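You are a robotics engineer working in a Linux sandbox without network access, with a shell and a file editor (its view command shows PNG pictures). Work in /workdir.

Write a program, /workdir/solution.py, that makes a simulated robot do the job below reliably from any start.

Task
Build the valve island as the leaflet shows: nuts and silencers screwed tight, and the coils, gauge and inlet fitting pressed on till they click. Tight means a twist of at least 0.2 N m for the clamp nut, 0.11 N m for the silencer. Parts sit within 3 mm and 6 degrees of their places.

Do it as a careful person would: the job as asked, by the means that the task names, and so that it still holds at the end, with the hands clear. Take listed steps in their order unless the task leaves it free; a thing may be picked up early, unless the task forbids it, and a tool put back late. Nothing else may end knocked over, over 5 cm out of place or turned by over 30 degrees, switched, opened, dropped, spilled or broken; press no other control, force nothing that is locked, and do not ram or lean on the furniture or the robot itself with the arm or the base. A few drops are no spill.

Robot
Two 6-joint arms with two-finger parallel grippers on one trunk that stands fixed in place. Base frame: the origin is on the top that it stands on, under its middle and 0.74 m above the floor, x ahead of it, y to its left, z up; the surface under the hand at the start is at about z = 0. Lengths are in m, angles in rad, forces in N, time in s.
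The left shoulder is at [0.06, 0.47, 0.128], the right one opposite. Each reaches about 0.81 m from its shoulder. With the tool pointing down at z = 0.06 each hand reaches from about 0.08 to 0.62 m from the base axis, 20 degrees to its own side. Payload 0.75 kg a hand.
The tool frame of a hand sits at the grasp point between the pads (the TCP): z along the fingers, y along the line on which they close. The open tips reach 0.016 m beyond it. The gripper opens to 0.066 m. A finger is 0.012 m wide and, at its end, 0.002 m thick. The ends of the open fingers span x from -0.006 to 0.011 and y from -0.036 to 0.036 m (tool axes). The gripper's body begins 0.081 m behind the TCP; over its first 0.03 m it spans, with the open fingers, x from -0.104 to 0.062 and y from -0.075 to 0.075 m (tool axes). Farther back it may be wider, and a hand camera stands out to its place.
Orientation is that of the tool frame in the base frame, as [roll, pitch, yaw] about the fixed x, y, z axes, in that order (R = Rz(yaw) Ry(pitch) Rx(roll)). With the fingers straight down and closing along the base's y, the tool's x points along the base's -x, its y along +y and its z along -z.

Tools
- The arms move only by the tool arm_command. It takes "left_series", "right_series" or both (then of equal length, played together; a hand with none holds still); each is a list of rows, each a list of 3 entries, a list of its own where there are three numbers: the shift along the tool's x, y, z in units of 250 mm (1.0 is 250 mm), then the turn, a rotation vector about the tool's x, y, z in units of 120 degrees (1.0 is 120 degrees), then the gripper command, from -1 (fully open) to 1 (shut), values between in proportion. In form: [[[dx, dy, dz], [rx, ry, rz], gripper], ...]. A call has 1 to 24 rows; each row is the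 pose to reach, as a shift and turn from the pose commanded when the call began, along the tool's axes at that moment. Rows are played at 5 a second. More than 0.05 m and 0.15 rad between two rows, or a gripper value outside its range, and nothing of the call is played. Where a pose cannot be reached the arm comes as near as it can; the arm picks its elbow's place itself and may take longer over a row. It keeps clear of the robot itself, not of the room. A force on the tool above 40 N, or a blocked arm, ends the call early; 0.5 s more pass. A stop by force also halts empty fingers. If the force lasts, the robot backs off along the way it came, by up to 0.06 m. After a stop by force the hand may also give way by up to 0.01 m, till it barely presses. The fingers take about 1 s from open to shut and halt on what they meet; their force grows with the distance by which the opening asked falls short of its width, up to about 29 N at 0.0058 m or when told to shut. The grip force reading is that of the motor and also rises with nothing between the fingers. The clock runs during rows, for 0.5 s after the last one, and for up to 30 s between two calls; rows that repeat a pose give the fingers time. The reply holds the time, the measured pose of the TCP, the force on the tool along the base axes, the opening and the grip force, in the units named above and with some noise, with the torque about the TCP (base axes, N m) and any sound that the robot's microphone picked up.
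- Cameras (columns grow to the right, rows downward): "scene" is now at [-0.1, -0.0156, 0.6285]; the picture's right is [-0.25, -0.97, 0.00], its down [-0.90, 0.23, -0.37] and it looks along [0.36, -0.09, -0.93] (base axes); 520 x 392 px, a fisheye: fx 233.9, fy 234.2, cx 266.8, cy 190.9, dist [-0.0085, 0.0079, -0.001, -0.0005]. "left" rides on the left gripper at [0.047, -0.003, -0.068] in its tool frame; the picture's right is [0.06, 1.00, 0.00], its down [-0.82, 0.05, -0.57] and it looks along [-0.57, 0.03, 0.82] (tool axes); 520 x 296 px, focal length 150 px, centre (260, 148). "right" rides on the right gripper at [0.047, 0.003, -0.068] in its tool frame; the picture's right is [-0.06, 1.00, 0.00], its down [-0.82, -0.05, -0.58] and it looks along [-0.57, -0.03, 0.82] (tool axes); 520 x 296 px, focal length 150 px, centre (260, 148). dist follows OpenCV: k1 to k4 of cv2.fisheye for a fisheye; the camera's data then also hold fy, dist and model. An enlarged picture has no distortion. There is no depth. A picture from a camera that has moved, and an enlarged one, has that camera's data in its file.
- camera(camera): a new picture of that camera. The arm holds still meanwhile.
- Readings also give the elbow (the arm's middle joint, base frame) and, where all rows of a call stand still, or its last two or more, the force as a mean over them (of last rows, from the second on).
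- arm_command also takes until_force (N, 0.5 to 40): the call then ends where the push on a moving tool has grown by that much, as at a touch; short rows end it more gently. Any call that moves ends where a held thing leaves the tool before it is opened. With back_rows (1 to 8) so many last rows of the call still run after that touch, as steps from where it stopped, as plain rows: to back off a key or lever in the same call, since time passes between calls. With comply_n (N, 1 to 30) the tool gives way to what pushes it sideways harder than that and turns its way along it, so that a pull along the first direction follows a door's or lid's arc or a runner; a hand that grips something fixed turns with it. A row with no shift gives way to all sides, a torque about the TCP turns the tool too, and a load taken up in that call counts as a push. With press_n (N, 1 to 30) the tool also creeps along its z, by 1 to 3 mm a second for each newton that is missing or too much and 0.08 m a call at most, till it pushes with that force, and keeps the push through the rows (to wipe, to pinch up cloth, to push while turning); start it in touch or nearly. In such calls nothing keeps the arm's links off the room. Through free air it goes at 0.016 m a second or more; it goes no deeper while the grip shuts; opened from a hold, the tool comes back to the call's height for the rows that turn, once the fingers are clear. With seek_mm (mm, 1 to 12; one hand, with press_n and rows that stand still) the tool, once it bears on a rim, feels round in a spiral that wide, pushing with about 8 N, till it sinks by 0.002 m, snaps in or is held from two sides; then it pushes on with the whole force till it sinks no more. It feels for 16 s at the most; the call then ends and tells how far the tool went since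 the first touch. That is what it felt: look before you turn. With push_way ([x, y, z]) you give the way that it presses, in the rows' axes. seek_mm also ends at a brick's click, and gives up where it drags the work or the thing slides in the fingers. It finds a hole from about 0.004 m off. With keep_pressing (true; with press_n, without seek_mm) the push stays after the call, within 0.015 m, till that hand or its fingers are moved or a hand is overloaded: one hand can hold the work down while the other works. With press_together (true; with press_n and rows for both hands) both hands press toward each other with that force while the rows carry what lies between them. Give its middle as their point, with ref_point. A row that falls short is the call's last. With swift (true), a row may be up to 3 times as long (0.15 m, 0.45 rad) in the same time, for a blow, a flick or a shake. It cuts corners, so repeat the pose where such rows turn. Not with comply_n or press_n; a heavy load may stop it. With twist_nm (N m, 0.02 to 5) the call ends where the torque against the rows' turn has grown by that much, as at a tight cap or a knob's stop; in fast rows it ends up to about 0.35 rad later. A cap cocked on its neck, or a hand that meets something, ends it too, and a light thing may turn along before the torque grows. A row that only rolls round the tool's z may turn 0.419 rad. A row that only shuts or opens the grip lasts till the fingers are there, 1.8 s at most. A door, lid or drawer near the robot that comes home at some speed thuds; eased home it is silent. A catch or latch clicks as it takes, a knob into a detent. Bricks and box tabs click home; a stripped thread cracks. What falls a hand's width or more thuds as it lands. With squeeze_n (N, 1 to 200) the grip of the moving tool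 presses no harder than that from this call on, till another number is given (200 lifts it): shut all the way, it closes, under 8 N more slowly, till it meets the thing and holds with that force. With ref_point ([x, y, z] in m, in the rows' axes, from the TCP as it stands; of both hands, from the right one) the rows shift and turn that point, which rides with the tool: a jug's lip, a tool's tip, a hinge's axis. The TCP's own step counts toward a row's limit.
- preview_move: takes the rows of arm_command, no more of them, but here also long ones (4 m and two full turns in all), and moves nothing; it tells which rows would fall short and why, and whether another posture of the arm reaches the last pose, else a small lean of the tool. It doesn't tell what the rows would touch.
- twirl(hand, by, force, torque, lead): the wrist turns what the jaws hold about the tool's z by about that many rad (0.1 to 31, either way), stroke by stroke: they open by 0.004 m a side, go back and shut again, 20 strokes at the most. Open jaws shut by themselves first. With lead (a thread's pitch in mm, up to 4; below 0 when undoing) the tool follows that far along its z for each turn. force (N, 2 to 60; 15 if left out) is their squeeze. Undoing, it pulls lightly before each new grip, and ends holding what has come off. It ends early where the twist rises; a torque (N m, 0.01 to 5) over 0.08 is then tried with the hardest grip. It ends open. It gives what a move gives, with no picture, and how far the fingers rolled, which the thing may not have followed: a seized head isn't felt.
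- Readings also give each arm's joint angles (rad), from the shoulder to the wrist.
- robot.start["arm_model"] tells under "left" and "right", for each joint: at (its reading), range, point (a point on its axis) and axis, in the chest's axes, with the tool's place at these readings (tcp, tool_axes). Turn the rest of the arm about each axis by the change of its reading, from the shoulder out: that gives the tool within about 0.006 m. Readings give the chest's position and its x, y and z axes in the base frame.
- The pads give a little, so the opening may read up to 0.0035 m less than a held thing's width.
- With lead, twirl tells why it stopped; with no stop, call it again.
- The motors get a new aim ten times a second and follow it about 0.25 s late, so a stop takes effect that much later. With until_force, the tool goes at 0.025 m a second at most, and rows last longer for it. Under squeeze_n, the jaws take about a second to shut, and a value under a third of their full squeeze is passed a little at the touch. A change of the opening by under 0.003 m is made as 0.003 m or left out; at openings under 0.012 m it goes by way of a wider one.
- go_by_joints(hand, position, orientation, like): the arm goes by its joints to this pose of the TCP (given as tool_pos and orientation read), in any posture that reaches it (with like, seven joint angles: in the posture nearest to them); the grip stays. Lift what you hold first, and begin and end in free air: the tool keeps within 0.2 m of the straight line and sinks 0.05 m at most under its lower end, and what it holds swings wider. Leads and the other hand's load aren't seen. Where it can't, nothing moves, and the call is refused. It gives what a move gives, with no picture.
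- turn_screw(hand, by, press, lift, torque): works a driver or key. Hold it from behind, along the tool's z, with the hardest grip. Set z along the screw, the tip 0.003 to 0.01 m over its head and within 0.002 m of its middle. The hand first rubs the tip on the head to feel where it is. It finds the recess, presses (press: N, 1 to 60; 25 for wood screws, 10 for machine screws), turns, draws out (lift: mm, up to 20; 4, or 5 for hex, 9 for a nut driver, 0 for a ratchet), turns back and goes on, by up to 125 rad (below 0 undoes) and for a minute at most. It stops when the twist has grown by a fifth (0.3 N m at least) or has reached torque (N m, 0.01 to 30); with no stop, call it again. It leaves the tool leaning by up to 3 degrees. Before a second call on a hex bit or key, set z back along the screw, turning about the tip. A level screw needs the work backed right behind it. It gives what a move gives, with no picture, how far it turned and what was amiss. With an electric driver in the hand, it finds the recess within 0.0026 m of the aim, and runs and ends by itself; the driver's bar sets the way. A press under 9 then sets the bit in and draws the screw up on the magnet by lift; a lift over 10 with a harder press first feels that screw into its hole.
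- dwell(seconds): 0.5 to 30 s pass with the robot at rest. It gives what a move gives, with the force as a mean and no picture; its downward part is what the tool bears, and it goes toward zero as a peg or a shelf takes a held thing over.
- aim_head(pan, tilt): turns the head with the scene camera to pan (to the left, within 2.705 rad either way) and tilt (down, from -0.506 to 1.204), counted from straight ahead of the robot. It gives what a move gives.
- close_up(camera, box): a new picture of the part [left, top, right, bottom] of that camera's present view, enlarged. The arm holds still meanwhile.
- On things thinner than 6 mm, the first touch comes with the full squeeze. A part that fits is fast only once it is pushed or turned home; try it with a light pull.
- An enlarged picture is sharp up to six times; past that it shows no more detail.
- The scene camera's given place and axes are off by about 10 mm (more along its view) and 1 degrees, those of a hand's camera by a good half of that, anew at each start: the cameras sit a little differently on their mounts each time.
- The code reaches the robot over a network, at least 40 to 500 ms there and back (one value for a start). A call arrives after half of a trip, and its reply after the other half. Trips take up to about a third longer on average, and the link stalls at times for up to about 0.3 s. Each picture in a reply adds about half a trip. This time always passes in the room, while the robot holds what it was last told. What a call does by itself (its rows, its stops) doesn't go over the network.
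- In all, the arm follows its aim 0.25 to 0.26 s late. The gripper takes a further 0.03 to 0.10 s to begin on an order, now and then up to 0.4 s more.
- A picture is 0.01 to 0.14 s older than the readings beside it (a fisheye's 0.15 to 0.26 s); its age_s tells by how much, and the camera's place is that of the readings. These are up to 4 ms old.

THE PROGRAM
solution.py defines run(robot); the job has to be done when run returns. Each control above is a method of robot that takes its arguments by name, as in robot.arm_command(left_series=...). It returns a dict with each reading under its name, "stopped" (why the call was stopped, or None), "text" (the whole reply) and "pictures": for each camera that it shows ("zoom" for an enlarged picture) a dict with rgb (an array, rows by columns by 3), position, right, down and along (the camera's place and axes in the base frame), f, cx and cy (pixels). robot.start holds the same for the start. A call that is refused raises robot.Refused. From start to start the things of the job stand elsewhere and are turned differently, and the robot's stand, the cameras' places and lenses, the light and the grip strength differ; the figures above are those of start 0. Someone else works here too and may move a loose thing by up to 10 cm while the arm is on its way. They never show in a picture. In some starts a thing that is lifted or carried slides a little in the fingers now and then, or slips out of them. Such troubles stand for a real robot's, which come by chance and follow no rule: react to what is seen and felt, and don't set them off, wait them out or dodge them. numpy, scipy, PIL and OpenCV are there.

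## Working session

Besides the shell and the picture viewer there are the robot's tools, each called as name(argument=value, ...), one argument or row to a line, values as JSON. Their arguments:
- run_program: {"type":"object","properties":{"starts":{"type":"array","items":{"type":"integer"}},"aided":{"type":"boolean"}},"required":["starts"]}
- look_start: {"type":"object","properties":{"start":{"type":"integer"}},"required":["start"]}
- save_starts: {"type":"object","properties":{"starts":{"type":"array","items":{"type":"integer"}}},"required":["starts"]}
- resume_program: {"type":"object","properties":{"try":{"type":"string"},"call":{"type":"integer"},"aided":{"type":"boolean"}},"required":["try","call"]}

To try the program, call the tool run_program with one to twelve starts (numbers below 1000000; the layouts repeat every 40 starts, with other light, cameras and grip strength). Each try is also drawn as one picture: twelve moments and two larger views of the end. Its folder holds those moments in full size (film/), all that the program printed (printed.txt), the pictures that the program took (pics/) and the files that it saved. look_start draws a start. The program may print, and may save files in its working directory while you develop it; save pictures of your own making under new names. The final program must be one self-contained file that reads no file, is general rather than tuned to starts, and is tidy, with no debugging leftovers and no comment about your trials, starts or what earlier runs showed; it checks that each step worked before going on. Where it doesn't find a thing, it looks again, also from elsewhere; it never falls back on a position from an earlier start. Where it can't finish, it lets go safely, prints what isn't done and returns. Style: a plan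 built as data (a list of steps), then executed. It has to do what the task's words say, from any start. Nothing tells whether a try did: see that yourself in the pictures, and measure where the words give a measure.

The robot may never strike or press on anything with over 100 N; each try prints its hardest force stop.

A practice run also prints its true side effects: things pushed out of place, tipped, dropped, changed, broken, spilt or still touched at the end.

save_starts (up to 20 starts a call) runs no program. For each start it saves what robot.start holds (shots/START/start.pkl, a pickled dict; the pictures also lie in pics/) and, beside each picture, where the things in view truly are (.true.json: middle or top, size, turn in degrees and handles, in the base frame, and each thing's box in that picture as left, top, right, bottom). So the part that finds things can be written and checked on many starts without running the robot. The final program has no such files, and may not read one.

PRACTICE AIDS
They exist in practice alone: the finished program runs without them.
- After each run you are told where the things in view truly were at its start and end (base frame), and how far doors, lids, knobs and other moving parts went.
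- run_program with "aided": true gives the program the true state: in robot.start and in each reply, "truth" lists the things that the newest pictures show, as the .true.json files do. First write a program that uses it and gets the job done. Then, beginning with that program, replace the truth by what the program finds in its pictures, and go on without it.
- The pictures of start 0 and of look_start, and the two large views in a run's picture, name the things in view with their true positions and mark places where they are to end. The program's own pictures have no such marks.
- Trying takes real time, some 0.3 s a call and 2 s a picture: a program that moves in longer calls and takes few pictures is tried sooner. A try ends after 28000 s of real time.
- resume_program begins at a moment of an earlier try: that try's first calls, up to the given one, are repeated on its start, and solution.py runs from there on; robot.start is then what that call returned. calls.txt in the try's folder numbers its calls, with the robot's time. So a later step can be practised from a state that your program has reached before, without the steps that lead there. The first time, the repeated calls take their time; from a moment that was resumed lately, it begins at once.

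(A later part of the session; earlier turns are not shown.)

```bash
cd /workdir; cat runs/026_start16/printed.txt | tail -30; cat src/50_bench.py
```

```text
Traceback (most recent call last):
  File "solution.py", line 2663, in run
    else: w=Worker(robot); w.prepare(); DEV.save(w)
                           ~~~~~~~~~^^
  File "solution.py", line 1905, in prepare
    raise Setback("the manifold is not in sight")
<run_path>.Setback: the manifold is not in sight


# ---------------------------------------------------------------- the bench as it is believed to be

SHOULDERS = {"left": np.array([0.06, 0.47, 0.128]), "right": np.array([0.06, -0.47, 0.128])}
FROM_ABOVE = np.array([[0.0, -1, 0], [-1, 0, 0], [0, 0, -1]])
PLAN_CORNER, PLAN_SIZE = np.array([0.76, 0.78]), (1560, 880)
LEAST_SCORE = 0.5


def robot_shape():
    feet = Shape(8).round(53, 0, 12, BLACK).round(42, 12, 60, BLACK)
    for shoulder in SHOULDERS.values():
        feet.round(106, 0, 20, BLACK, shoulder[:2] / MM).round(66, 20, 165, BLACK, shoulder[:2] / MM)
        feet.box((110, 110), 0, 70, BLACK, shoulder[:2] / MM - (130, 0))
    return Shape.union([(feet, np.eye(4)), (Shape(8).round(26, 50, 520, BLACK), spin(-14 * DEG, EY))])


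ROBOT = robot_shape()
STRAY = Shape(4).round(10, 0, 20, BLACK)


def plan_view(views):
    """Pictures from one place, joined as seen from straight above with a millimetre per pixel on the bench."""
    eye = views[0].eye
    centre = (PLAN_CORNER - eye[:2])[::-1] / MM
    rgb = np.full((*PLAN_SIZE[::-1], 3), np.nan, np.float32)
    for view in views:
        inner = View(view.rgb[2:-2, 2:-2], view.f, view.centre - 2, view.T)
        tile = inner.turned(FROM_ABOVE, eye[2] / MM, centre, PLAN_SIZE).rgb
        rgb = np.where(np.isnan(rgb), tile, rgb)
    return View(rgb, eye[2] / MM, centre, pose(FROM_ABOVE, eye))


def silhouette(view, pieces, T=np.eye(4), grow=0):
    """The pixels that convex pieces cover."""
    mask = np.zeros(view.rgb.shape[:2], np.uint8)
    for corners in pieces:
        uv = view.project(apply(T, corners))
        uv = uv[(np.abs(uv) < 9e3).all(1)]
        if len(uv) > 2:
            hull = cv2.convexHull(np.rint(uv).astype(np.int32))
            cv2.fillConvexPoly(mask, hull, 1)
            if grow:
                cv2.polylines(mask, [hull], True, 1, 2 * grow)
    return mask > 0


def bench_top(plan):
    """The pixels within the outline of the bench's teal top, and those of them that show something else."""
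    red, blue, light = chroma(plan.rgb)
    teal, top = (red < -0.19) & (np.abs(blue) < 0.16), np.zeros(light.shape, np.uint8)
    patches = blobs(opened(teal & (light > 45), 9), 1500)
    if patches:
        cv2.fillConvexPoly(top, cv2.convexHull(np.vstack(patches).astype(np.int32)), 1)
        teal &= light > 0.45 * np.median(light[teal])
    top = (cv2.erode(top, np.ones((7, 7))) > 0) & np.isfinite(light)
    return top, top & ~teal


def blobs(mask, least):
    """The connected patches of a mask as arrays of pixels, largest first."""
    count, labels, stats, _ = cv2.connectedComponentsWithStats(mask.astype(np.uint8))
    patches = []
    for i in sorted(range(1, count), key=lambda i: -stats[i, 4]):
        x, y, w, h, area = stats[i]
        if area >= least:
            patches.append(np.argwhere(labels[y:y + h, x:x + w] == i)[:, ::-1] + (x, y))
    return patches


def opened(mask, width):
    return cv2.morphologyEx(mask.astype(np.uint8), cv2.MORPH_OPEN, np.ones((width, width), np.uint8)) > 0


def levelled(T, height):
    return pose(rot(EZ * np.arctan2(T[1, 0], T[0, 0])), (T[0, 3], T[1, 3], height))


class Bench:
    """Fixtures and parts; the holder, the rack and installed parts are kept in the manifold's frame."""

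    def __init__(self):
        self.manifold = self.holder = self.rack = None
        self.leaflet = Shape()
        self.loose, self.installed = [], []
        self.refuted = []       # (kind, place) where a close look showed no such part
        self.strays = []        # places of things that were noticed but not recognised

    def fixtures(self):
        return [(MANIFOLD, self.manifold), (HOLDER, self.manifold @ self.holder), (RACK, self.manifold @ self.rack)]

    def members(self, without=None):
        """Everything but the robot's arms, as (shape, pose) pairs."""
        return (self.fixtures() + [(ROBOT, np.eye(4)), (self.leaflet, np.eye(4))]
                + [(STRAY, shift(*place)) for place in self.strays]
                + [(p.kind.shape, p.T) for p in self.loose if p is not without]
                + [(p.kind.shape, self.manifold @ p.T) for p in self.installed if p is not without])

    def solids(self, near, reach, without=None, skip=None):
        """The pieces that may hide something near a point."""
        solids = np.concatenate([moved_solids(s.solid, T) for s, T in self.members(without) if s is not skip])
        return solids[(solids[..., :3] @ near - solids[..., 3]).max(1) < reach]

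    def cloud(self, without=None):
        return np.vstack([apply(T, shape.cloud) for shape, T in self.members(without)])

    def missing(self):
        """How many parts of each kind are not accounted for."""
        return {kind: sum(step.kind is kind and not step.again for step in PLAN) - sum(p.kind is kind for p in self.installed + self.loose)
                for kind in KINDS.values()}

    def take_back(self, step):
        """Books the part on a step's seat as one that is to be worked on."""
        part = min(self.installed, key=lambda p: gap(p.T, step.T)[0])
        self.installed.remove(part)
        self.loose.append(Part(part.kind, self.manifold @ part.T, fast=True))
        return self.loose[-1]

    def island(self):
        """The manifold with what is installed on it, as one shape."""
        return Shape.union([(MANIFOLD, np.eye(4))] + [(p.kind.shape, p.T) for p in self.installed])

    def floors(self, place_at):
        """The heights of the tops that a thing may rest on; place_at tells where it is if it is at a given height."""
        tops, heights = self.fixtures() + [(p.kind.shape, self.manifold @ p.T) for p in self.installed if p.kind.turns <= 2], {0.0}
        for shape, T in tops:
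            height = apply(T, shape.pieces[0])[:, 2].max()
            if distance_to(shape.solid[:1], apply(inv(T), [place_at(height + 8 * MM) - EZ * 12 * MM]))[0] < 8 * MM:
                heights.add(round(height, 3))
        return sorted(heights, reverse=True)

    def floors_for(self, part):
        """The heights that a part may rest at, with the believed one first unless that is in the air."""
        floors, believed = self.floors(lambda z: np.r_[part.middle[:2], z]), part.kind.lowest(part.T)
        return [believed] * bool(believed < floors[0] + 0.025) + [floor for floor in floors if abs(floor - believed) > 5 * MM]

    def find_fixtures(self, plan):
        """Finds the manifold with the seal rack and the holder beside it; returns its pose as the camera has it."""
        steel, fits = opened(plan.paints[STEEL] > 0.5, 9), []
        for patch in blobs(steel, 9000):
            middle, size, angle = cv2.minAreaRect(patch.astype(np.float32))
            if 250 < max(size) < 450 and 50 < min(size) < 170:
                yaw = -np.pi / 2 - angle * DEG + np.pi / 2 * (size[0] < size[1])
                spot = plan.hit(middle, MANIFOLD_TOP * MM)
                for half in (0, np.pi):
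                    poses = [pose(rot(EZ * (yaw + half + k * DEG)), spot) for k in range(-9, 10)]
                    fit = locate([plan], MANIFOLD, np.zeros(3), poses, 0.05, 2 * MM, 3 * ON_SUPPORT, finest=1.2)
                    seals = silhouette(plan, [cuboid((-0.45, -0.18), (-0.08, 0.08), (0,))], fit.T)
                    fits.append((fit.score + 0.1 * ramp((plan.paints[GREEN][seals] > 0.5).sum(), 500, 2000), fit.T))
        if not fits or max(score for score, _ in fits) < LEAST_SCORE:
            return None
        T = max(fits, key=lambda item: item[0])[1]
        for name, shape, side, top in (("holder", HOLDER, 1, HOLDER_TOP), ("rack", RACK, -1, RACK_TOP)):
            guess = T @ shift(side * 0.315, -0.02, (top - MANIFOLD_TOP) * MM)
            fit = locate([plan], shape, np.zeros(3), [guess], 0.06, 2 * MM, 4 * ON_SUPPORT, finest=1.2)
            moved = norm((fit.T - guess)[:2, 3]) > 0.02 and abs((fit.T - guess)[2, 3]) < 6 * MM and fit.score > LEAST_SCORE + 0.1
            setattr(self, name, inv(T) @ (fit.T if moved else guess))
        self.manifold = np.eye(4)
        whole = Shape.union(self.fixtures())
        seen = refine([plan], whole, T, (10, 7, 5, 3, 2, 1.2), [0.02] * 3 + [1.5 * DEG] * 2 + [1], pivot=np.zeros(3)).T
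        self.manifold = levelled(seen, MANIFOLD_TOP * MM)
        return seen

    def find_leaflet(self, plan):
        """The leaflet leans back from its foot; it counts as a wall that is somewhat steeper."""
        pale = cv2.morphologyEx((plan.paints[STEEL] * (plan.rgb[..., 1] > 110) > 0.5).astype(np.uint8), cv2.MORPH_CLOSE, np.ones((5, 5)))
        pale = opened(pale, 7) & bench_top(plan)[0] & ~silhouette(plan, MANIFOLD.pieces, self.manifold, 10)
        for patch in blobs(pale, 10000)[:1]:
            hull = cv2.approxPolyDP(cv2.convexHull(patch.astype(np.int32)), 8, True)[:, 0]
            corners = np.array([plan.hit(pixel, 0) for pixel in hull])
            sides = [(a, b) for a, b in zip(corners, np.roll(corners, -1, 0)) if norm(b - a) > 0.2]
            if sides:
                a, b = min(sides, key=lambda side: norm(side[0] + side[1]))
                back = unit(np.cross(b - a, EZ))
                back *= np.sign(back @ a)
                up = np.cos(15 * DEG) * EZ + np.sin(15 * DEG) * back
                wall = Shape(10).box((max(norm(b - a) / MM, 430), 10), 0, 320, STEEL, (0, 4))
                self.leaflet = Shape.union([(wall, pose(np.c_[np.cross(back, EZ), np.cross(up, np.cross(back, EZ)), up], (a + b) / 2))])

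    def find_parts(self, plan, view, covered=()):
        """Adds the missing parts that a picture shows; returns where it shows other things that lie about.

        plan is the picture as seen from above; covered holds convex pieces that block the view.
        """
        top, other = bench_top(plan)
        furniture = ROBOT.pieces + self.leaflet.pieces + list(covered)
        free, clear = (top & ~silhouette(plan, furniture, grow=grow) for grow in (3, 16))
        for part in self.loose + [Part(p.kind, self.manifold @ p.T) for p in self.installed]:
            free &= ~silhouette(plan, part.kind.shape.pieces, part.T, 3)
        plain = ~silhouette(plan, Shape.union(self.fixtures()).pieces, grow=2)
        deck = silhouette(plan, [cuboid((-0.153, 0.153), (-0.032, 0.032), (0,))], self.manifold)
        things = (other & plain) | (plan.paints[:BLACK] > 0.5).any(0) | opened(deck & (plan.paints[BLACK] > 0.7), 13)
        tried = []
        for stage in range(4):
            wanted, candidates = self.missing(), []
            leftovers = [patch.mean(0) for patch in lumps(things & free & clear)]
            for kind in (k for k in KINDS.values() if wanted[k] > 0):
                for pixel in seeds((plan.paints[kind.paint] > 0.5) & things & free, kind) if stage < 2 else leftovers:
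                    if not any(k is kind and again == (stage == 3) and norm(pixel - p) < 5 for k, p, again in tried):
                        tried.append((kind, pixel, stage == 3))
                        candidates += self.guesses(view, kind, view.project(plan.hit(pixel, 0)), tumbled=stage == 3)
            while candidates:
                merits = [merit_of(plan, part, things & free, plain & free) if wanted[part.kind] > 0 else 0 for part in candidates]
                part = candidates[np.argmax(merits)]
                if max(merits) < LEAST_SCORE - 0.06 * (stage > 1):
                    break
                self.loose.append(part)
                wanted[part.kind] -= 1
                free &= ~silhouette(plan, part.kind.shape.pieces, part.T, 3)
                candidates = [p for p, merit in zip(candidates, merits) if merit > 0.3 and p is not part]
        return [plan.hit(patch.mean(0), 0.01) * (1, 1, 0) for patch in lumps(things & free & clear)]

    def guesses(self, view, kind, pixel, tumbled):
        """The best fits of a part at a pixel, one for each support that it may lie on."""
        parts = []
        for floor in self.floors(functools.partial(view.hit, pixel)):
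            blockers = self.solids(view.hit(pixel, floor), 0.07 + kind.radius)
            search = locate_tumbled if tumbled else locate_resting
            fit = search([view], kind, pixel, floor, max(0.45 * kind.radius, 0.018), blockers, 1.2)
            sight = apply(fit.T, kind.centre) - view.eye
            T = shift(*(sight * (floor - kind.lowest(fit.T)) / sight[2])) @ fit.T
            buried = (distance_to(blockers, apply(T, kind.cloud[::7]) + EZ * 3 * MM) < -2 * MM).mean() > 0.15
            if not buried and not any(k is kind and norm(apply(T, kind.centre) - place) < 0.012 for k, place in self.refuted):
                parts.append(Part(kind, T, fit.score))
        return parts


def merit_of(plan, part, things, plain):
    """A fit's score, corrected by how well the part's outline matches what lies on the bench."""
    uv = plan.project(apply(part.T, part.kind.corners))
    (left, top), (right, bottom) = np.clip([uv.min(0) - 8, uv.max(0) + 8], 0, plan.size).astype(int)
    window = np.s_[top:bottom, left:right]
    if part.score < 0.3 or min(right - left, bottom - top) < 12:
        return 0.0
    crop = View(plan.rgb[window], plan.f, plan.centre - (left, top), plan.T)
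    inside, near = (silhouette(crop, part.kind.shape.pieces, part.T, grow) for grow in (0, 5))
    common = (inside & things[window]).sum()
    if common < 0.3 * inside.sum() + 1:
        return 0.0
    skin = visible(part.kind.shape, part.T, plan)[1]
    x, y = np.clip(np.rint(plan.project(apply(part.T, skin[:, :3]))), 0, plan.size - 1).astype(int).T
    agreement = np.average(things[y, x] | ~plain[y, x], weights=skin[:, 3]) * common / (near & things[window]).sum()
    return part.score + 0.4 * (agreement - 0.75) + 0.04 * np.log(part.kind.radius / 0.025)


def lumps(mask):
    """The patches of a mask that are about the size of a part."""
    return [patch for patch in blobs(opened(mask, 6), 110) if len(patch) < 5000][:12]


def seeds(mask, kind):
    """Pixels around which a part of this kind may lie, from the patches of its colour."""
    mask = opened(cv2.morphologyEx(mask.astype(np.uint8), cv2.MORPH_CLOSE, np.ones((3, 3))), 2 if kind.area < 200 else 4)
    pixels = []
    for patch in blobs(mask, 0.25 * kind.area):
        length = max(cv2.minAreaRect(patch.astype(np.float32))[1]) * MM
        if len(patch) > 12 * kind.area or length < 0.4 * kind.radius * (kind.area > 200):
            continue
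        groups = [patch]
        if length > 3 * kind.radius:
            along = (patch - patch.mean(0)) @ np.linalg.svd(patch - patch.mean(0), full_matrices=False)[2][0]
            groups = np.array_split(patch[np.argsort(along)], 2)
        pixels += [group.mean(0) for group in groups]
    return pixels[:14]
```

```bash
cd /workdir; cat src/80_observer.py; cat src/90_run.py; cat w/res.py
```

```text
# ---------------------------------------------------------------- looking around

HEAD_TILT = 1.1
SURVEY_TILES = [(xs, (y - 0.2, y + 0.2)) for xs in ((-0.04, 0.35), (0.32, 0.74)) for y in (0.19, -0.19, 0.57, -0.57)]
STUDY_VIEWS = (     # how far from the manifold's middle, lean, roll, opening
    (0.03, -0.2, 0.0, 0.066), (0.05, 0.1, 1.0, 0.066), (0.06, -0.1, -1.3, 0.03),
    (0.08, 0.15, -2.2, 0.066), (-0.04, 0.3, 0.0, 0.045), (0.0, -0.2, 2.0, 0.03))
NO_LOAD = np.zeros((0, 3))


def fisheye_pixels(picture, points):
    local = apply(inv(camera_pose(picture)), points)
    radius = np.hypot(local[:, 0], local[:, 1]) + 1e-9
    angle = np.arctan2(radius, local[:, 2])
    angle = angle * np.polyval([*picture["dist"][::-1], 1], angle ** 2)
    return local[:, :2] * (angle / radius)[:, None] * (picture["f"], picture["fy"]) + (picture["cx"], picture["cy"])


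class Observer:
    """Keeps the picture of the bench up to date."""

    def __init__(self, robot):
        self.link = Link(robot)
        self.arms = [Arm(self.link, side) for side in SHOULDERS]
        self.bench = Bench()
        self.pan, self.head_correction = 0.0, np.eye(4)

    def park(self, arm):
        T = pose(pointing_down(0), arm.shoulder + (0.22, 0, 0.21))
        if gap(arm.tool, T)[0] > 0.04:
            known = self.bench.manifold is not None
            arm.run(safe_way(arm, self.bench, T, NO_LOAD) if known else [arm.solve(T)])

    def travel(self, arm, T, load=NO_LOAD):
        for other in self.arms:
            if other is not arm:
                self.park(other)
        arm.run(safe_way(arm, self.bench, T, load), hold=1)
        for slack in (3 * MM, 5 * MM, 7 * MM):
            if gap(arm.tool, T)[0] > slack:
                arm.line(T, hold=1)
        if gap(arm.tool, T)[0] > 15 * MM:
            raise Setback(f"the {arm.side} arm does not get there")

    def head_views(self, pan):
        for arm in self.arms:
            self.park(arm)
        self.link.call("aim_head", pan=pan, tilt=HEAD_TILT)
        whole, views = self.link.picture("scene"), []
        limit = np.array(whole["rgb"].shape[1::-1])
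        for xs, ys in SURVEY_TILES:
            uv = fisheye_pixels(whole, cuboid(xs, ys, (0,)))
            picture = self.link.picture("scene", (*np.maximum(uv.min(0), 0), *np.minimum(uv.max(0), limit)))
            views.append(View.of(picture, self.link.gains["scene"], camera_pose(picture)))
        return views

    def prepare(self):
        """Finds the fixtures, learns the arms' errors from them, and finds the parts."""
        for pan in (0.0, 0.3, -0.3):
            views = self.head_views(pan)
            seen = self.bench.find_fixtures(plan_view(views))
            if seen is not None:
                break
        else:
            raise Setback("the manifold is not in sight")
        self.pan = pan
        self.bench.find_leaflet(plan_view(views))
        for arm in self.arms:
            self.study(arm)
        self.head_correction = self.bench.manifold @ inv(seen)
        self.survey(views)

    def survey(self, views=None):
        """Brings the list of loose parts up to date from the head camera."""
        bench = self.bench
        plan = plan_view([view.at(self.head_correction @ view.T) for view in views or self.head_views(self.pan)])
        bench.strays = []
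        bench.loose = [part for part in bench.loose if self.still_there(plan, part)]
        bench.strays = bench.find_parts(plan, plan, [piece for arm in self.arms for piece in arm.pieces()])
        DEV.show("survey", plan, Shape.union(bench.members()), Fit(np.eye(4), len(bench.loose)))  #dev
        DEV.say("survey", [(p.kind.name, round(float(p.score), 2)) for p in bench.loose if p.score < .6], "missing", [k.name for k, n in bench.missing().items() if n > 0], "strays", np.round(bench.strays, 3).tolist())  #dev

    def still_there(self, plan, part):
        kind = part.kind
        blockers = self.bench.solids(part.middle, 0.07 + kind.radius, part)
        fit = locate([plan], kind.shape, kind.centre, [part.T], 0.012, grain_for(kind), ON_SUPPORT, blockers, 1, 1.2)
        return fit.score > LEAST_SCORE

    def search(self, kind, last_seen):
        """Looks for a missing part with the head, then from close by: at likely places first, then all over."""
        bench, missing = self.bench, self.bench.missing()[kind]
        self.survey()
        places = [*bench.strays, last_seen, *apply(bench.manifold, cuboid((-0.32, -0.1, 0.1, 0.32), (0.05 * np.sign(bench.manifold[0, 1]),), (0,)))]
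        if not any(part.kind is kind for part in bench.loose):
            places += sorted(cuboid((0.08, 0.24, 0.4, 0.56), np.linspace(-0.64, 0.64, 9), (0,)), key=lambda p: norm(p - last_seen))
        for place in places:
            if bench.missing()[kind] < max(missing, 1) and any(part.kind is kind for part in bench.loose):
                return
            self.inspect(place * (1, 1, 0))
        bench.refuted = []

    def inspect(self, place):
        """Looks for the missing parts around a place with a hand's camera."""
        bench, around = self.bench, Surroundings(self.bench)
        choices = [(arm, self.view_pose(arm, place, lean, roll, 0.24), abs(lean) + 0.3 * abs(roll))
                   for arm in self.arms for lean in (-0.4, 0, 0.3, 0.6) for roll in (0, -1.5, 1.5)]
        costs = [cost + arm.effort(T) + 5 * norm(arm.shoulder - T[:3, 3]) for arm, T, cost in choices]
        for arm, T, _ in (choices[k] for k in np.argsort(costs) if np.isfinite(costs[k])):
            if min(around.palm_room(T), around.arm_room(arm, T), around.finger_room(T, FULL_OPENING)) > 0.02:
                arm.grip = FULL_OPENING
                self.travel(arm, T)
                view = arm.look(ball(place, 0.1))
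                bench.strays = [stray for stray in bench.strays if norm(stray - place) > 0.03]
                bench.find_parts(plan_view([view]), view, arm.pieces()[:2])
                DEV.show("inspect", view, Shape.union(bench.members()), Fit(np.eye(4), len(bench.loose)))  #dev
                return

    @staticmethod
    def view_pose(arm, spot, lean, roll, height):
        """A tool pose, within reach if possible, in which the camera sees a spot from a height above it."""
        outward = unit((spot - arm.shoulder) * (1, 1, 0))
        R = pointing_down(np.arctan2(outward[1], outward[0]), lean) @ rot(EZ * roll)
        sight = R @ unit(arm.mount()[:3, 2] + 2.5 * EZ)
        T = pose(R, spot + sight * height / sight[2] - R @ arm.mount()[:3, 3])
        while not np.isfinite(arm.effort(T)) and norm((T[:3, 3] - arm.shoulder)[:2]) > 0.3:
            T = shift(*(-0.02 * outward)) @ T
        return T

    def study(self, arm):
        """Looks at the manifold from several sides to learn how the arm and its camera truly stand."""
        for along, lean, roll, opening in STUDY_VIEWS:
            spot = self.bench.manifold[:3, 3] + unit(arm.shoulder * EY) * along
            arm.grip = opening
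            arm.run([arm.solve(self.view_pose(arm, spot, lean, roll, 0.215))], hold=4)
            self.learn(arm, arm.look())
        arm.grip = FULL_OPENING
        self.park(arm)

    def learn(self, arm, view):
        arm.study_fingers(view)
        fit = search_island(view, self.bench.island(), self.bench.manifold, arm.fingers(view))
        DEV.raw("study", [view], fit, arm.fingers(view), installed=[], prior=self.bench.manifold, pivot=np.zeros(3))  #dev
        DEV.show("study", view, MANIFOLD, fit, arm.fingers(view))  #dev
        if fit.edges > 0.72 and fit.seen > 300:
            arm.note(view, fit, np.zeros(3))
        self.bench.manifold = calibrate(self.arms, self.bench.manifold)

    def sight_island(self, arm, view, near, blockers):
        """The manifold's pose as this hand's camera has it, most exact near a point."""
        T, shape = self.bench.manifold, self.bench.island()
        pivot, blockers = apply(inv(T), near), np.concatenate([blockers, arm.fingers(view)])
        spread, views = [0.003] * 3 + [0.5 * DEG] * 3, [view]
        fit = refine(views, shape, arm.drift @ T, (3, 2.2, 1.4, 0.9, 0.6), spread, blockers, pivot, T)
        if fit.seen < 600:
            views.append(arm.look().at(view.T))
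            fit = refine(views, shape, arm.drift @ T, (4, 3, 2, 1.2, 0.7), spread, blockers, pivot, T)
        if fit.edges < 0.7:
            starts = [shift(*step) @ T for step in ball(np.zeros(3), 4 * MM)]
            fits = [refine(views, shape, U, (4, 3, 2, 1.2, 0.7), spread, blockers, pivot, T) for U in starts]
            fit = max(fits + [fit], key=lambda f: f.edges)
        DEV.raw("island", views, fit, blockers, installed=[(p.kind.name, p.T) for p in self.bench.installed], prior=T, pivot=pivot)  #dev
        DEV.show("island", view, shape, fit, blockers)  #dev
        DEV.say("island", len(views), fit.edges, fit.seen, (apply(fit.T, pivot) - near) / MM, rotvec(fit.T @ inv(T)) / DEG)  #dev
        if fit.edges < 0.45 or fit.edges * fit.seen < 60:
            raise Setback("the manifold is not seen well enough")
        arm.drift = fit.T @ inv(T)
        return fit.T

    def sight_loose(self, arm, part, step):
        """Looks at a part and notes where it is; returns its pose as this hand's camera has it, or None if it is gone."""
        kind, seat = part.kind, self.bench.manifold @ step.T
        if norm(part.middle - apply(seat, kind.centre)) < step.slide * MM + 0.035:
            view = arm.look(ball(apply(seat, kind.centre), min(kind.radius, 0.06) + 0.035))
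            self.sight_island(arm, view, seat[:3, 3], moved_solids(kind.shape.solid, seat))
            fit = self.sight_seated(arm, view.at(inv(arm.drift) @ view.T), part, step)
            if fit.score < LEAST_SCORE - 0.05:
                return None
            part.T = fit.T
            return arm.drift @ fit.T
        fit = self.sight_part(arm, arm.look(ball(part.middle, kind.radius + 0.018)), part)
        if fit.score < LEAST_SCORE:
            self.bench.refuted.append((kind, part.middle))
            return None
        T = inv(self.sight_neighbours(arm, part, fit.T)) @ fit.T
        part.T = shift(z=min(np.subtract(self.bench.floors_for(part), kind.lowest(T)), key=abs)) @ T
        return fit.T

    def sight_seated(self, arm, view, part, step):
        """Finds a part on its seat or part way down to it, else anywhere close by."""
        kind, seat = part.kind, self.bench.manifold @ step.T
        blockers = np.concatenate([self.bench.solids(seat[:3, 3], 0.12 + kind.radius, part), arm.fingers(view)])
        turns = np.arange(3 if 4 < kind.turns < 24 else 1) * 2 * np.pi / kind.turns / 3
        spread = [0.5 * MM, 0.5 * MM, 2 * MM, 1.5 * DEG, 1.5 * DEG, 1 if kind.turns > 2 else 1.5 * DEG]
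        fits = [refine([view], kind.shape, shift(z=height * MM) @ seat @ spin(turn), (2.2, 1.5, 1, 0.6), spread, blockers, kind.centre)
                for height in np.arange(0, step.slide + 1, 3.5) for turn in turns]
        fit = max(fits, key=lambda f: f.score)
        fit.T = read_dial(view, kind, kind.nearest(fit.T, part.T))
        DEV.raw("result", [view], fit, blockers, kind=kind.name, seat=step.T, prior=seat)  #dev
        DEV.show("seated", view, kind.shape, fit, blockers)  #dev
        DEV.say("seated", kind.name, fit.score, DEV.mmdeg(inv(seat) @ fit.T), np.round([f.score for f in fits], 2))  #dev
        if fit.score < 0.7:
            other = self.sight_part(arm, view, part)
            fit = other if other.score > fit.score + 0.06 else fit
        return fit

    def sight_neighbours(self, arm, part, seen):
        """How far off this hand's camera has the things that stand close to a part, which it sees at a pose."""
        kind, outline = part.kind, apply(part.T, part.kind.corners)
        things = self.bench.fixtures() + [(p.kind.shape, p.T) for p in self.bench.loose if p is not part]
        close = [(shape, T) for shape, T in things if distance_to(shape.solid, apply(inv(T), outline)).min() < 0.035]
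        if not close:
            return np.eye(4)
        view, shape, spread = arm.look(), Shape.union(close), [0.008, 0.008, 0.004, DEG, DEG, 1.5 * DEG]
        blockers = np.concatenate([arm.fingers(view), moved_solids(kind.shape.solid, seen)])
        starts = [shift(*(apply(seen, kind.centre) - part.middle) * share) for share in (0, 1)]
        fit = max((refine([view], shape, T, (5, 3.5, 2.5, 1.6, 1.1), spread, blockers, part.middle) for T in starts), key=lambda f: f.edges)
        DEV.show("near", view, shape, fit, blockers)  #dev
        DEV.say("neighbours", len(close), fit.edges, fit.seen, (apply(fit.T, part.middle) - part.middle) / MM, rotvec(fit.T) / DEG)  #dev
        return fit.T if fit.edges > 0.5 and fit.seen > 60 else np.eye(4)

    def sight_part(self, arm, view, part):
        """Finds a loose part again close to where it should be."""
        kind, middle = part.kind, part.middle
        blockers = np.concatenate([self.bench.solids(middle, 0.12 + kind.radius, part), arm.fingers(view)])
        spread = [0.02, 0.02, 3 * MM, 2 * DEG, 2 * DEG, 1]
        poses = [shift(*middle) @ spin(k * 8 * DEG) @ shift(*-middle) @ part.T for k in (0, -1, 1)]
        floors = self.bench.floors_for(part)

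        def grounded(fit):
            return fit if np.abs(np.subtract(floors, kind.lowest(fit.T))).min() < 0.014 else Fit(part.T, 0.0)

        fit = grounded(locate([view], kind.shape, kind.centre, poses, 0.014, grain_for(kind), spread, blockers, 3))
        for (search, enough), floor in itertools.product(((locate_resting, 0.8), (locate_tumbled, 0.7)), floors):
            if fit.score < (enough if floor == floors[0] else 0.6) and (search is locate_resting or fit.score > 0.3):
                pixel = view.project(middle + EZ * (floor - kind.lowest(part.T)))
                other = grounded(search([view], kind, pixel, floor, 0.02, blockers))
                fit = other if other.score > fit.score + 0.02 else fit
        views = [view] + self.sight_eyelets(arm, view, kind, fit, spread, blockers, kind.centre)
        fit.T = read_dial(view, kind, kind.nearest(fit.T, part.T))
        DEV.raw("part", views, fit, blockers, kind=kind.name, prior=part.T)  #dev
        DEV.show(kind.name, views[-1], kind.shape, fit, blockers)  #dev
        DEV.say("part", kind.name, fit.score, (apply(fit.T, kind.centre) - middle) / MM, "low", kind.lowest(fit.T) / MM)  #dev
        return fit

    def sight_held(self, arm, view, hold):
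        """Measures anew how the part sits between the fingers."""
        kind, view, fingers = hold.part.kind, view.at(arm.mount()), finger_solids(arm.opening + 0.001)
        spread, pivot = [4 * MM, 1 * MM, 4 * MM, 2 * DEG, 6 * DEG, 4 * DEG], apply(inv(hold.T), EZ * 0.008)
        sight = unit(apply(hold.T, pivot) - view.eye)

        def merit(fit):     # a pose that shows few edges is borne out more easily
            return fit.score + 0.2 * np.log(fit.seen + 1) - 0.12 * np.arccos(min(fit.T[:3, 2] @ hold.T[:3, 2], 1))

        starts = [hold.T @ spin(turn * DEG) for turn in ((0, 20, -20) if kind.turns == 6 else (0,))]
        fit = max((refine([view], kind.shape, T, (2.5, 1.8, 1.2, 0.8, 0.5, 0.4), spread, fingers, pivot) for T in starts), key=merit)
        for enough, turns in ((0.82, range(-30, 31, 6)), (0.58, [*range(-78, -30, 6), *range(36, 79, 6)])):
            if fit.score < enough:
                poses = [shift(*(sight * depth + EZ * 0.008)) @ spin(turn * DEG, EY) @ shift(z=-0.008) @ hold.T
                         for depth in (-0.005, 0, 0.005) for turn in turns]
                other = locate([view], kind.shape, pivot, poses, 0.012, 0.7 * MM, spread, fingers, 4, 0.4, sight)
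                fit = other if merit(other) > merit(fit) + 0.02 else fit
        views = [view] + self.sight_eyelets(arm, view, kind, fit, spread, fingers, pivot)
        DEV.raw("held", views, fit, fingers, kind=kind.name, prior=hold.T, opening=arm.opening)  #dev
        DEV.show("held", views[-1], kind.shape, fit, fingers)  #dev
        DEV.say("held", fit.score, (apply(fit.T, pivot) - apply(hold.T, pivot)) / MM, rotvec(fit.T @ inv(hold.T)) / DEG)  #dev
        if fit.score > 0.45:
            hold.T = read_dial(view, kind, kind.nearest(fit.T, hold.T))
        return fit.score

    @staticmethod
    def sight_eyelets(arm, view, kind, fit, spread, blockers, pivot):
        """Corrects a fit along the part's length by enlarged pictures of its holes; returns these pictures."""
        wide, to_base = View.of(arm.lens, np.ones(3), view.T), arm.tool @ arm.mount() @ inv(view.T)
        holes = [apply(fit.T, eyelet) for eyelet in kind.eyelets if fit.score > 0.4]
        zooms = [arm.look(apply(to_base, ball(hole, 0.025))).at(view.T) for hole in holes if wide.shows(wide.project(hole), -5)]

        def borne_out(T):
            checks = [judge(zoom, T, *visible(kind.shape, T, zoom, blockers), apply(T, pivot)) for zoom in zooms]
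            return sum(check.edges * check.seen for check in checks) * (0.88 + 0.12 * (gap(T, fit.T)[0] < 3 * MM))

        if zooms:
            poses = [refine([view] + zooms, kind.shape, fit.T @ shift(x), (2.6, 2, 1.4, 0.9, 0.6), spread, blockers, pivot).T
                     for x in np.linspace(-0.014, 0.014, 9)]
            DEV.say("eyelet", np.round([borne_out(T) for T in poses]), np.round([(inv(fit.T) @ T)[0, 3] / MM for T in poses]))  #dev
            fit.T = max(poses, key=borne_out)
        return zooms


# ---------------------------------------------------------------- the job

def run(robot):
    worker, to_do = Worker(robot), list(PLAN)
    try:
        worker.prepare()
        DEV.save(worker)  #dev
        while to_do and worker.install(to_do[0]):
            to_do.pop(0)
    except TROUBLES as trouble:
        print(trouble)
    worker.stand_down()
    print("not done: " + ", ".join(step.part for step in to_do) if to_do else "the valve island is built")


def work(worker):
    global MOST_TRIES
    MOST_TRIES=8; broken=False
    for k in range(getattr(DEV,'step',0),len(PLAN)):
        step=PLAN[k]
        if step.part in SKIP or broken and k<18: continue
        DEV.say("STEP",k,step.part)
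        if not worker.install(step):
            print("not done:", step.part); DEV.say("FAILED",k,step.part); worker.stand_down(); broken=broken or 2<=k<=10
        DEV.step=k+1; DEV.save(worker)
        if k>=LAST: break
    worker.stand_down(); DEV.say("END"); verdict(worker)
def run(robot):
  try:
    if STATE: w=DEV.load(robot,STATE)
    else: w=Worker(robot); w.prepare(); DEV.save(w)
    work(w)
  except Exception: DEV.say("CRASH",traceback.format_exc()); print(traceback.format_exc())
def verdict(w):
    M=w.bench.manifold; whole=w.link.picture("scene"); seen={}
    for x in (-.14,-.07,0,.07,.14):
        uv=fisheye_pixels(whole,apply(inv(w.head_correction)@M,cuboid((x-.035,x+.035),(-.035,.035),(0,.05))))
        r=w.link.call("close_up",camera="scene",box=[float(v) for v in (*uv.min(0),*uv.max(0))]); T=r.get('truth') or []
        for t in (T.get('things',[]) if isinstance(T,dict) else T): seen[(t['name'],*t['centre'])]=t
    if not seen: return
    yaw=90*round(np.arctan2(M[1,0],M[0,0])/DEG/90); R=rot(EZ*yaw*DEG); rows=[]
    for s in PLAN:
        if s.again: continue
        c=R@apply(s.T,s.kind.centre); L=[t for t in seen.values() if s.part in t['name'] and norm(np.subtract(t['centre'],c+M[:3,3]))<.025]
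        rows.append((s,c,min(L,key=lambda t:norm(np.subtract(t['centre'],c+M[:3,3]))) if L else None))
    o=np.median([np.subtract(t['centre'],c) for s,c,t in rows if t],0); o[2]=.032; out=[]; worst=[0,0]
    for s,c,t in rows:
        if not t: out.append(s.part+':?'); continue
        e=(np.subtract(t['centre'],c)-o)*1e3; per=360/(1 if s.kind.dial else s.kind.turns); a=(t['yaw']-yaw-s.yaw+per/2)%per-per/2
        if s.thread: a=0
        if norm(e)>1.9 or abs(a)>3 or t['tilt']>3 and t['tilt']<177 or s.finish=='press' and s.kind.turns>4: out.append(f"{s.part}:{np.round(e).astype(int)} y{a:.0f} t{t['tilt']}")
    DEV.say("VERDICT",'; '.join(out))
```

```bash
cd /workdir; ls runs/026_start16 runs/026_start16/pics | head -60; cat w/lg.sh; cat w/why.py; cat src/95_dev.py
```

```text
runs/026_start16:
calls.pkl
calls.txt
film
film.png
log.txt
pics
printed.txt
solution.py

runs/026_start16/pics:
000_left.json
000_left.png
000_right.json
000_right.png
000_scene.json
000_scene.png
005_scene.json
005_scene.png
006_zoom.json
006_zoom.png
007_zoom.json
007_zoom.png
008_zoom.json
008_zoom.png
009_zoom.json
009_zoom.png
010_zoom.json
010_zoom.png
011_zoom.json
011_zoom.png
012_zoom.json
012_zoom.png
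013_zoom.json
013_zoom.png
015_scene.json
015_scene.png
016_zoom.json
016_zoom.png
017_zoom.json
017_zoom.png
018_zoom.json
018_zoom.png
019_zoom.json
019_zoom.png
020_zoom.json
020_zoom.png
021_zoom.json
021_zoom.png
022_zoom.json
022_zoom.png
023_zoom.json
023_zoom.png
025_scene.json
025_scene.png
026_zoom.json
026_zoom.png
027_zoom.json
027_zoom.png
028_zoom.json
#!/bin/bash
# lg.sh RUN from to [exclude regex]
awk -v a=$2 -v b=$3 '{n=substr($1,2)+0; if(n>=a&&n<=b)print}' $(ls -d /workdir/runs/$1* | head -1)/log.txt | grep -v "${4:-zzzz}" | sed 's/  */ /g; s/\[ /[/g' | cut -c1-170
# why.py RUN CALL kind : why picks fail
exec(open('/workdir/w/sv.py').read())
import collections
def ld(p):
    r=R(); r.start=dict(R.start); return DEV.load(r,p)
def why(w,p,st):
    b=w.bench; g,roll=grasps_for(p,None); ar=Surroundings(b,p); c=reach_costs(w.arms,g,Spot(p.T)).reshape(2,-1)
    print(p.kind.name,mmdeg(p.T),'mid',p.middle*1e3,'score %.2f'%p.score,'reachable',np.isfinite(c).sum(1))
    for arm,row in zip(w.arms,c):
        L=[]
        for k in np.flatnonzero(np.isfinite(row)):
            T=p.T@g.T[k]; own=own_room(np.array([forward(arm.shoulder, arm.solve(shift(z=z) @ T)) for z in (0, LOOK_HEIGHT / 2)])).min()
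            f=ar.finger_room(T,min(g.width[k]+.006,FULL_OPENING)); body=min(ar.palm_room(T),ar.palm_room(shift(z=LOOK_HEIGHT)@T),ar.arm_room(arm,T))
            L.append((own*1e3,max(f,-.01)*1e3,body*1e3,np.arccos(-T[2,2])/DEG,g.slant[k]/DEG,row[k]))
        if L:
            L=np.array(L); ok=(L[:,0]>0,L[:,1]>1,L[:,2]>4); print(' ',arm.side,'ok own/fingers/body',[o.sum() for o in ok],'all',(ok[0]&ok[1]&ok[2]).sum())
            m=np.min([L[:,0]/3,L[:,1]-1,(L[:,2]-4)/3],0); print(L[np.argsort(-m)[:3]].round(1))
    try: t=time.time(); h=plan_hop(w.arms,b,p,st); print('  plan',h.arm.side,h.cost,time.time()-t)
    except Setback as e: print('  ',e)
if __name__=='__main__':
    w=ld(glob.glob(f'/workdir/runs/{sys.argv[1]}*')[0]+f'/st/{sys.argv[2]}.pkl'); st=next(s for s in PLAN if s.part==sys.argv[3]); DEV.echo=False
    for p in w.bench.loose:
        if p.kind is st.kind: why(w,p,st)


import re, pickle, time, os, sys, traceback
from PIL import Image
np.set_printoptions(precision=2, suppress=True, linewidth=200)
class Dev:
    def __init__(s): s.n = 0; s.clock = 0; s.ims = []; s.t0 = time.time(); s.truth = []; s.calls = []; s.f = None; s.echo = False; s.c0 = time.process_time()
    def call(s, control, arguments, reply):
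        s.n += 1; s.clock = reply.get('clock', s.clock)
        if reply.get('truth'): s.truth = reply['truth']
        r = dict(reply); r['pictures'] = {k: {a: b for a, b in p.items() if a != 'rgb'} for k, p in (reply.get('pictures') or {}).items()}
        with open('calls.pkl', 'ab') as f: pickle.dump((control, arguments, r), f)
        keys = ('clock', 'left_', 'right_', 'chest', 'head')
        extra = [l for l in reply['text'].split('\n') if l.strip() and not l.startswith(keys) and 'joints allow' not in l and 'stops so far' not in l]
        if control not in ('camera', 'close_up') and (extra or reply.get('stopped')): s.say('   >', control, {k: v for k, v in arguments.items() if 'series' not in k and k != 'push_way'}, re.sub('; the commanded pose[^|]*', '', ' | '.join(extra))[:300])
    def say(s, *a):
        a = [f'[{s.n} {s.clock:.0f}s]'] + [round(float(x), 2) if isinstance(x, (float, np.floating)) else x for x in a]
        if s.echo: print(*a)
        else:
            with open('log.txt', 'a') as f: print(*a, file=f)
    def true(s, name, near):
        c = [t for t in (s.truth.get('things', []) if isinstance(s.truth, dict) else s.truth) if name in t['name'] and norm(np.subtract(t['centre'], near)) < .05]
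        if not c: return ''
        t = min(c, key=lambda t: norm(np.subtract(t['centre'], near))); return 'TRUE %s y%d t%d' % (np.round(np.multiply(t['centre'], 1e3)).astype(int), t['yaw'], t['tilt'])
    def mmdeg(s, T): x = untwist(T); return np.r_[x[:3] * 1e3, x[3:] / DEG]
    def raw(s, tag, views, fit, blockers, **extra):
        V = [(cv2.imencode('.jpg', np.nan_to_num(v.rgb).clip(0, 255).astype(np.uint8), [cv2.IMWRITE_JPEG_QUALITY, 96])[1], v.f, v.centre, v.T, v.up) for v in views]
        with open('raw.pkl', 'ab') as f: pickle.dump(dict(n=s.n, tag=tag, views=V, T=fit.T, score=fit.score, edges=fit.edges, blockers=blockers.astype(np.float32), **extra), f)
    def show(s, tag, view, shape, fit, blockers=NO_SOLIDS):
        im = np.nan_to_num(view.rgb).clip(0, 255).astype(np.uint8).copy()
        edges, _ = visible(shape, fit.T, view, blockers); used, uv, n, off, st = match_edges(view, fit.T, edges, 2)
        for p, o, k in zip(view.project(apply(fit.T, used[:, :3])), off, st):
            cv2.circle(im, tuple(np.round(p * 16).astype(int).tolist()), 8, (0, 255, 0) if k > .3 and abs(o) < 1.3 else (255, 0, 0), -1, cv2.LINE_AA, 4)
        cv2.putText(im, f'{s.n} {tag} {fit.score:.2f} e{fit.edges:.2f}', (2, 14), 0, .5, (255, 255, 0))
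        os.makedirs('dbg', exist_ok=True); Image.fromarray(im).save(f'dbg/{s.n:04d}_{len(s.ims):03d}_{tag.replace(" ", "_")}.jpg', quality=88); s.ims.append(tag)
    def snap(s, tag, view):
        im = np.nan_to_num(view.rgb).clip(0, 255).astype(np.uint8).copy(); cv2.putText(im, f'{s.n} {tag}', (2, 14), 0, .5, (255, 255, 0))
        os.makedirs('dbg', exist_ok=True); Image.fromarray(im).save(f'dbg/{s.n:04d}_{len(s.ims):03d}_{tag.replace(" ", "_")}.jpg', quality=88); s.ims.append(tag)
    def keep(s, name, obj): pickle.dump(obj, open(name + '.pkl', 'wb'))
    def state(s, w):
        b = w.bench; parts = lambda ps: [(p.kind.name, p.T, p.score) for p in ps]
        return dict(n=s.n, step=getattr(s, 'step', 0), gains=w.link.gains, head=w.head_correction, manifold=b.manifold, holder=b.holder, rack=b.rack, leaflet=vars(b.leaflet), strays=b.strays, loose=parts(b.loose), installed=parts(b.installed),
                    arms=[{**{k: v for k, v in vars(a).items() if k not in ('link', 'sightings')}, 'sightings': [vars(x) for x in a.sightings]} for a in w.arms])
    def save(s, w): os.makedirs('st', exist_ok=True); s.keep(f'st/{s.n}', s.state(w)); s.say('saved', 'real', int(time.time() - s.t0), 'cpu', int(time.process_time() - s.c0))
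    def load(s, robot, path):
        d = pickle.load(open(path, 'rb')); s.n = d['n']; s.step = d.get('step', len(d['installed']))
        robot.start['pictures'] = {**{a['side']: a['lens'] for a in d['arms']}, 'scene': d['arms'][0]['lens']}
        w = Worker(robot); b = w.bench; w.link.gains = d['gains']; w.head_correction = d['head']; b.manifold, b.holder, b.rack = d['manifold'], d['holder'], d['rack']; vars(b.leaflet).update(d['leaflet']); b.strays = d.get('strays', [])
        b.loose, b.installed = ([Part(KINDS[n], T, sc) for n, T, sc in d[k]] for k in ('loose', 'installed'))
        for a, e in zip(w.arms, d['arms']): vars(a).update(e); a.sightings = [Sighting(**x) for x in e['sightings']]
        return w
DEV = Dev()
```

View /workdir/runs/026_start16/pics/005_scene.png

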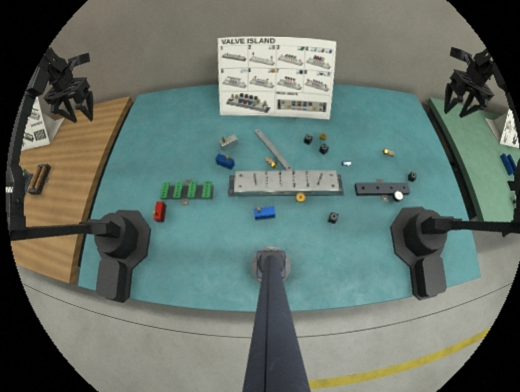

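```bash
cd /workdir; cat w/sv.py; cat w/rw.py; sed -n 1,140p src/40_vision.py
```

```text
exec(open('/workdir/w/off.py').read())
class R: start=pickle.load(open('/workdir/shots/1/start.pkl','rb'))
def head_sets(run):
    d=rundir(run)
    if os.path.exists(d+'/log.pkl') and run.startswith('006'):
        L=pickle.load(open(d+'/log.pkl','rb')); g=colour_gains(L[0]['pic']['rgb']); return [[View.of(e['pic'],g) for e in L[1:]]]
    fs=sorted(glob.glob(d+'/pics/*.png')); g=colour_gains(loadpic(d+'/pics/000_scene.png')['rgb']); out=[]
    for i,f in enumerate(fs):
        if f.endswith('_scene.png') and len(fs)>i+8 and all(x.endswith('zoom.png') for x in fs[i+1:i+9]): out.append([View.of(loadpic(x),g) for x in fs[i+1:i+9]])
    return out
def setup(views):
    w=Worker(R); b=w.bench; seen=b.find_fixtures(plan_view(views)); b.find_leaflet(plan_view(views)); w.head_correction=b.manifold@inv(seen)
    return w,plan_view([v.at(w.head_correction@v.T) for v in views])
exec(open('/workdir/w/s1.py').read())
def raws(run,tags=None):
    out=[]
    for d in sorted(glob.glob(f'/workdir/runs/{run}*')):
      if not os.path.exists(d+'/raw.pkl'): continue
      with open(d+'/raw.pkl','rb') as f:
        while True:
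            try: r=pickle.load(f)
            except EOFError: break
            r['run']=os.path.basename(d)
            if tags is None or r['tag'] in tags: out.append(r)
    return out
def views(r):
    V=[]
    for j,f,c,T,up in r['views']:
        v=View(cv2.imdecode(j,1).astype(np.float32),f,c,T); v.up=up; V.append(v)
    return V

# ---------------------------------------------------------------- pictures and model fitting

NO_SOLIDS = np.zeros((0, FACES, 4))
LOOSE = np.array([0.05, 0.05, 0.05, 0.5, 0.5, 0.5])


def ramp(x, zero, one):
    return np.clip((x - zero) / (one - zero), 0, 1)


def chroma(rgb):
    """Red and blue against green, as logarithms, and the brightness."""
    smooth = cv2.GaussianBlur(rgb.astype(np.float32), (0, 0), 0.8) + 4
    return np.log(smooth[..., 0] / smooth[..., 1]), np.log(smooth[..., 2] / smooth[..., 1]), smooth.max(2)


def colour_gains(rgb):
    """Gains that take the colour cast out of a camera, judged by the teal bench."""
    red, blue, light = chroma(rgb)
    bench = (red < -0.2) & (np.abs(blue) < 0.2) & (light > 50)
    if bench.mean() < 0.05:
        return np.ones(3)
    cast = np.array([0.7 * (np.median(red[bench]) + 0.38), 0, np.median(blue[bench]) + 0.01])
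    return np.exp(-np.clip(cast, -0.1, 0.1))


class View:
    """A pinhole picture and the camera's pose."""

    def __init__(self, rgb, f, centre, T):
        self.rgb, self.f, self.centre, self.T = rgb, f, np.asarray(centre, float), T
        self.size = np.array(rgb.shape[1::-1])
        self.up = EZ
        self.cache = {}

    @staticmethod
    def of(picture, gains, T=None):
        rgb = picture["rgb"] * gains.astype(np.float32)
        return View(rgb, picture["f"], (picture["cx"] - 0.5, picture["cy"] - 0.5), camera_pose(picture) if T is None else T)

    def at(self, T):
        """The same picture with the camera's pose given anew."""
        view = View(self.rgb, self.f, self.centre, T)
        view.cache, view.up = self.cache, T[:3, :3] @ self.T[:3, :3].T @ self.up
        return view

    def halved(self):
        if "half" not in self.cache:
            w, h = self.size // 2
            rgb = cv2.resize(self.rgb[:2 * h, :2 * w], (w, h), interpolation=cv2.INTER_AREA)
            self.cache["half"] = View(rgb, self.f / 2, (self.centre - 0.5) / 2, self.T)
        return self.cache["half"].at(self.T)

    def coarse(self, point, grain):
        """The picture, shrunk until a pixel at the point is about as large as the grain."""
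        view = self
        while view.scale(point) * grain > 1.45:
            view = view.halved()
        return view

    @property
    def eye(self):
        return self.T[:3, 3]

    def scale(self, point):
        """Pixels per metre at the point."""
        return self.f / max((point - self.eye) @ self.T[:3, 2], 0.02)

    def project(self, points):
        local = (points - self.eye) @ self.T[:3, :3]
        return np.where(local[..., 2:] > 5e-3, local[..., :2] / np.maximum(local[..., 2:], 5e-3) * self.f + self.centre, -1e4)

    def shows(self, uv, margin=3):
        return ((uv >= margin) & (uv <= self.size - 1 - margin)).all(-1)

    def ray(self, uv):
        return self.T[:3, :3] @ np.r_[(np.asarray(uv) - self.centre) / self.f, 1]

    def hit(self, uv, height):
        ray = self.ray(uv)
        return self.eye + ray * (height - self.eye[2]) / min(ray[2], -1e-3)

    def turned(self, R, f, centre, size):
        """What a camera in the same place would see with other axes; NaN where this one saw nothing."""
        def matrix(f, c):
            return np.array([[f, 0, c[0]], [0, f, c[1]], [0, 0, 1]])
        H = matrix(self.f, self.centre) @ self.T[:3, :3].T @ R @ np.linalg.inv(matrix(f, centre))
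        rgb = cv2.warpPerspective(self.rgb, H, tuple(int(s) for s in size), flags=cv2.INTER_LINEAR | cv2.WARP_INVERSE_MAP,
                                  borderValue=(np.nan,) * 3)
        return View(rgb, f, centre, pose(R, self.eye))

    def facing(self, point, grain, half):
        """A small view straight at the point, with pixels of the given size there."""
        R = swing(self.T[:3, 2], unit(point - self.eye)) @ self.T[:3, :3]
        return self.coarse(point, grain).turned(R, norm(point - self.eye) / grain, (half, half), (2 * half + 1,) * 2)

    @property
    def tone(self):
        if "tone" not in self.cache:
            self.cache["tone"] = cv2.GaussianBlur(self.rgb + 6, (0, 0), 0.7)
        return self.cache["tone"]

    @property
    def paints(self):
        """For each paint, how well every pixel agrees with it."""
        if "paints" not in self.cache:
            red, blue, light = chroma(self.rgb)
            is_blue, is_red = ramp(blue, 0.18, 0.36), ramp(red, 0.55, 0.85)
            warm = ramp(red, -0.36, -0.18) * (1 - is_red)
            brass = warm * ramp(blue, -0.25, -0.45)
            sinter = ramp(red, 0.0, 0.12) * (1 - is_red) * ramp(blue, -0.1, -0.22) * (1 - 0.7 * ramp(blue, -0.6, -0.9))
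            green = ramp(blue, -0.18, -0.32) * ramp(red, -0.3, -0.45)
            grey = ramp(red, -0.2, -0.09) * ramp(red, 0.35, 0.2) * ramp(np.abs(blue + 0.05), 0.28, 0.18)
            dark = ramp(light, 62, 38) * (1 - is_blue) * (1 - is_red) * (1 - brass)
            black = np.maximum(dark, grey * (0.3 + 0.7 * ramp(light, 105, 65)))
            steel = grey * ramp(light, 40, 75)
            self.cache["paints"] = np.nan_to_num(np.array([is_blue, is_red, brass, sinter, green, black, steel]), nan=0.3)
        return self.cache["paints"]

    def paint_at(self, paint, uv):
        pixel = np.clip(np.rint(uv), 0, self.size - 1).astype(int)
        return self.paints[paint.astype(int), pixel[..., 1], pixel[..., 0]]

    def edge_maps(self):
        """For eight directions, how near every pixel is to an edge that runs that way."""
        gx, gy = (cv2.Sobel(4 * np.sqrt(self.tone), -1, k, 1 - k) for k in (1, 0))
        xx, xy, yy = (gx * gx).sum(2), (gx * gy).sum(2), (gy * gy).sum(2)
        energy = xx + yy + 1e-6
        strength, maps = ramp(np.sqrt(energy), 4, 22), []
        for a in np.arange(8) * np.pi / 4:
            along = np.clip(((xx - yy) * np.cos(a) + 2 * xy * np.sin(a)) / energy, 0, 1)
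            maps.append(cv2.GaussianBlur(np.nan_to_num(strength * along ** 3, nan=0.3).astype(np.float32), (0, 0), 0.7))
        return np.array(maps)


def camera_pose(picture):
    u, _, v = np.linalg.svd(np.array([picture["right"], picture["down"], picture["along"]]).T)
    return pose(u @ v, picture["position"])
```

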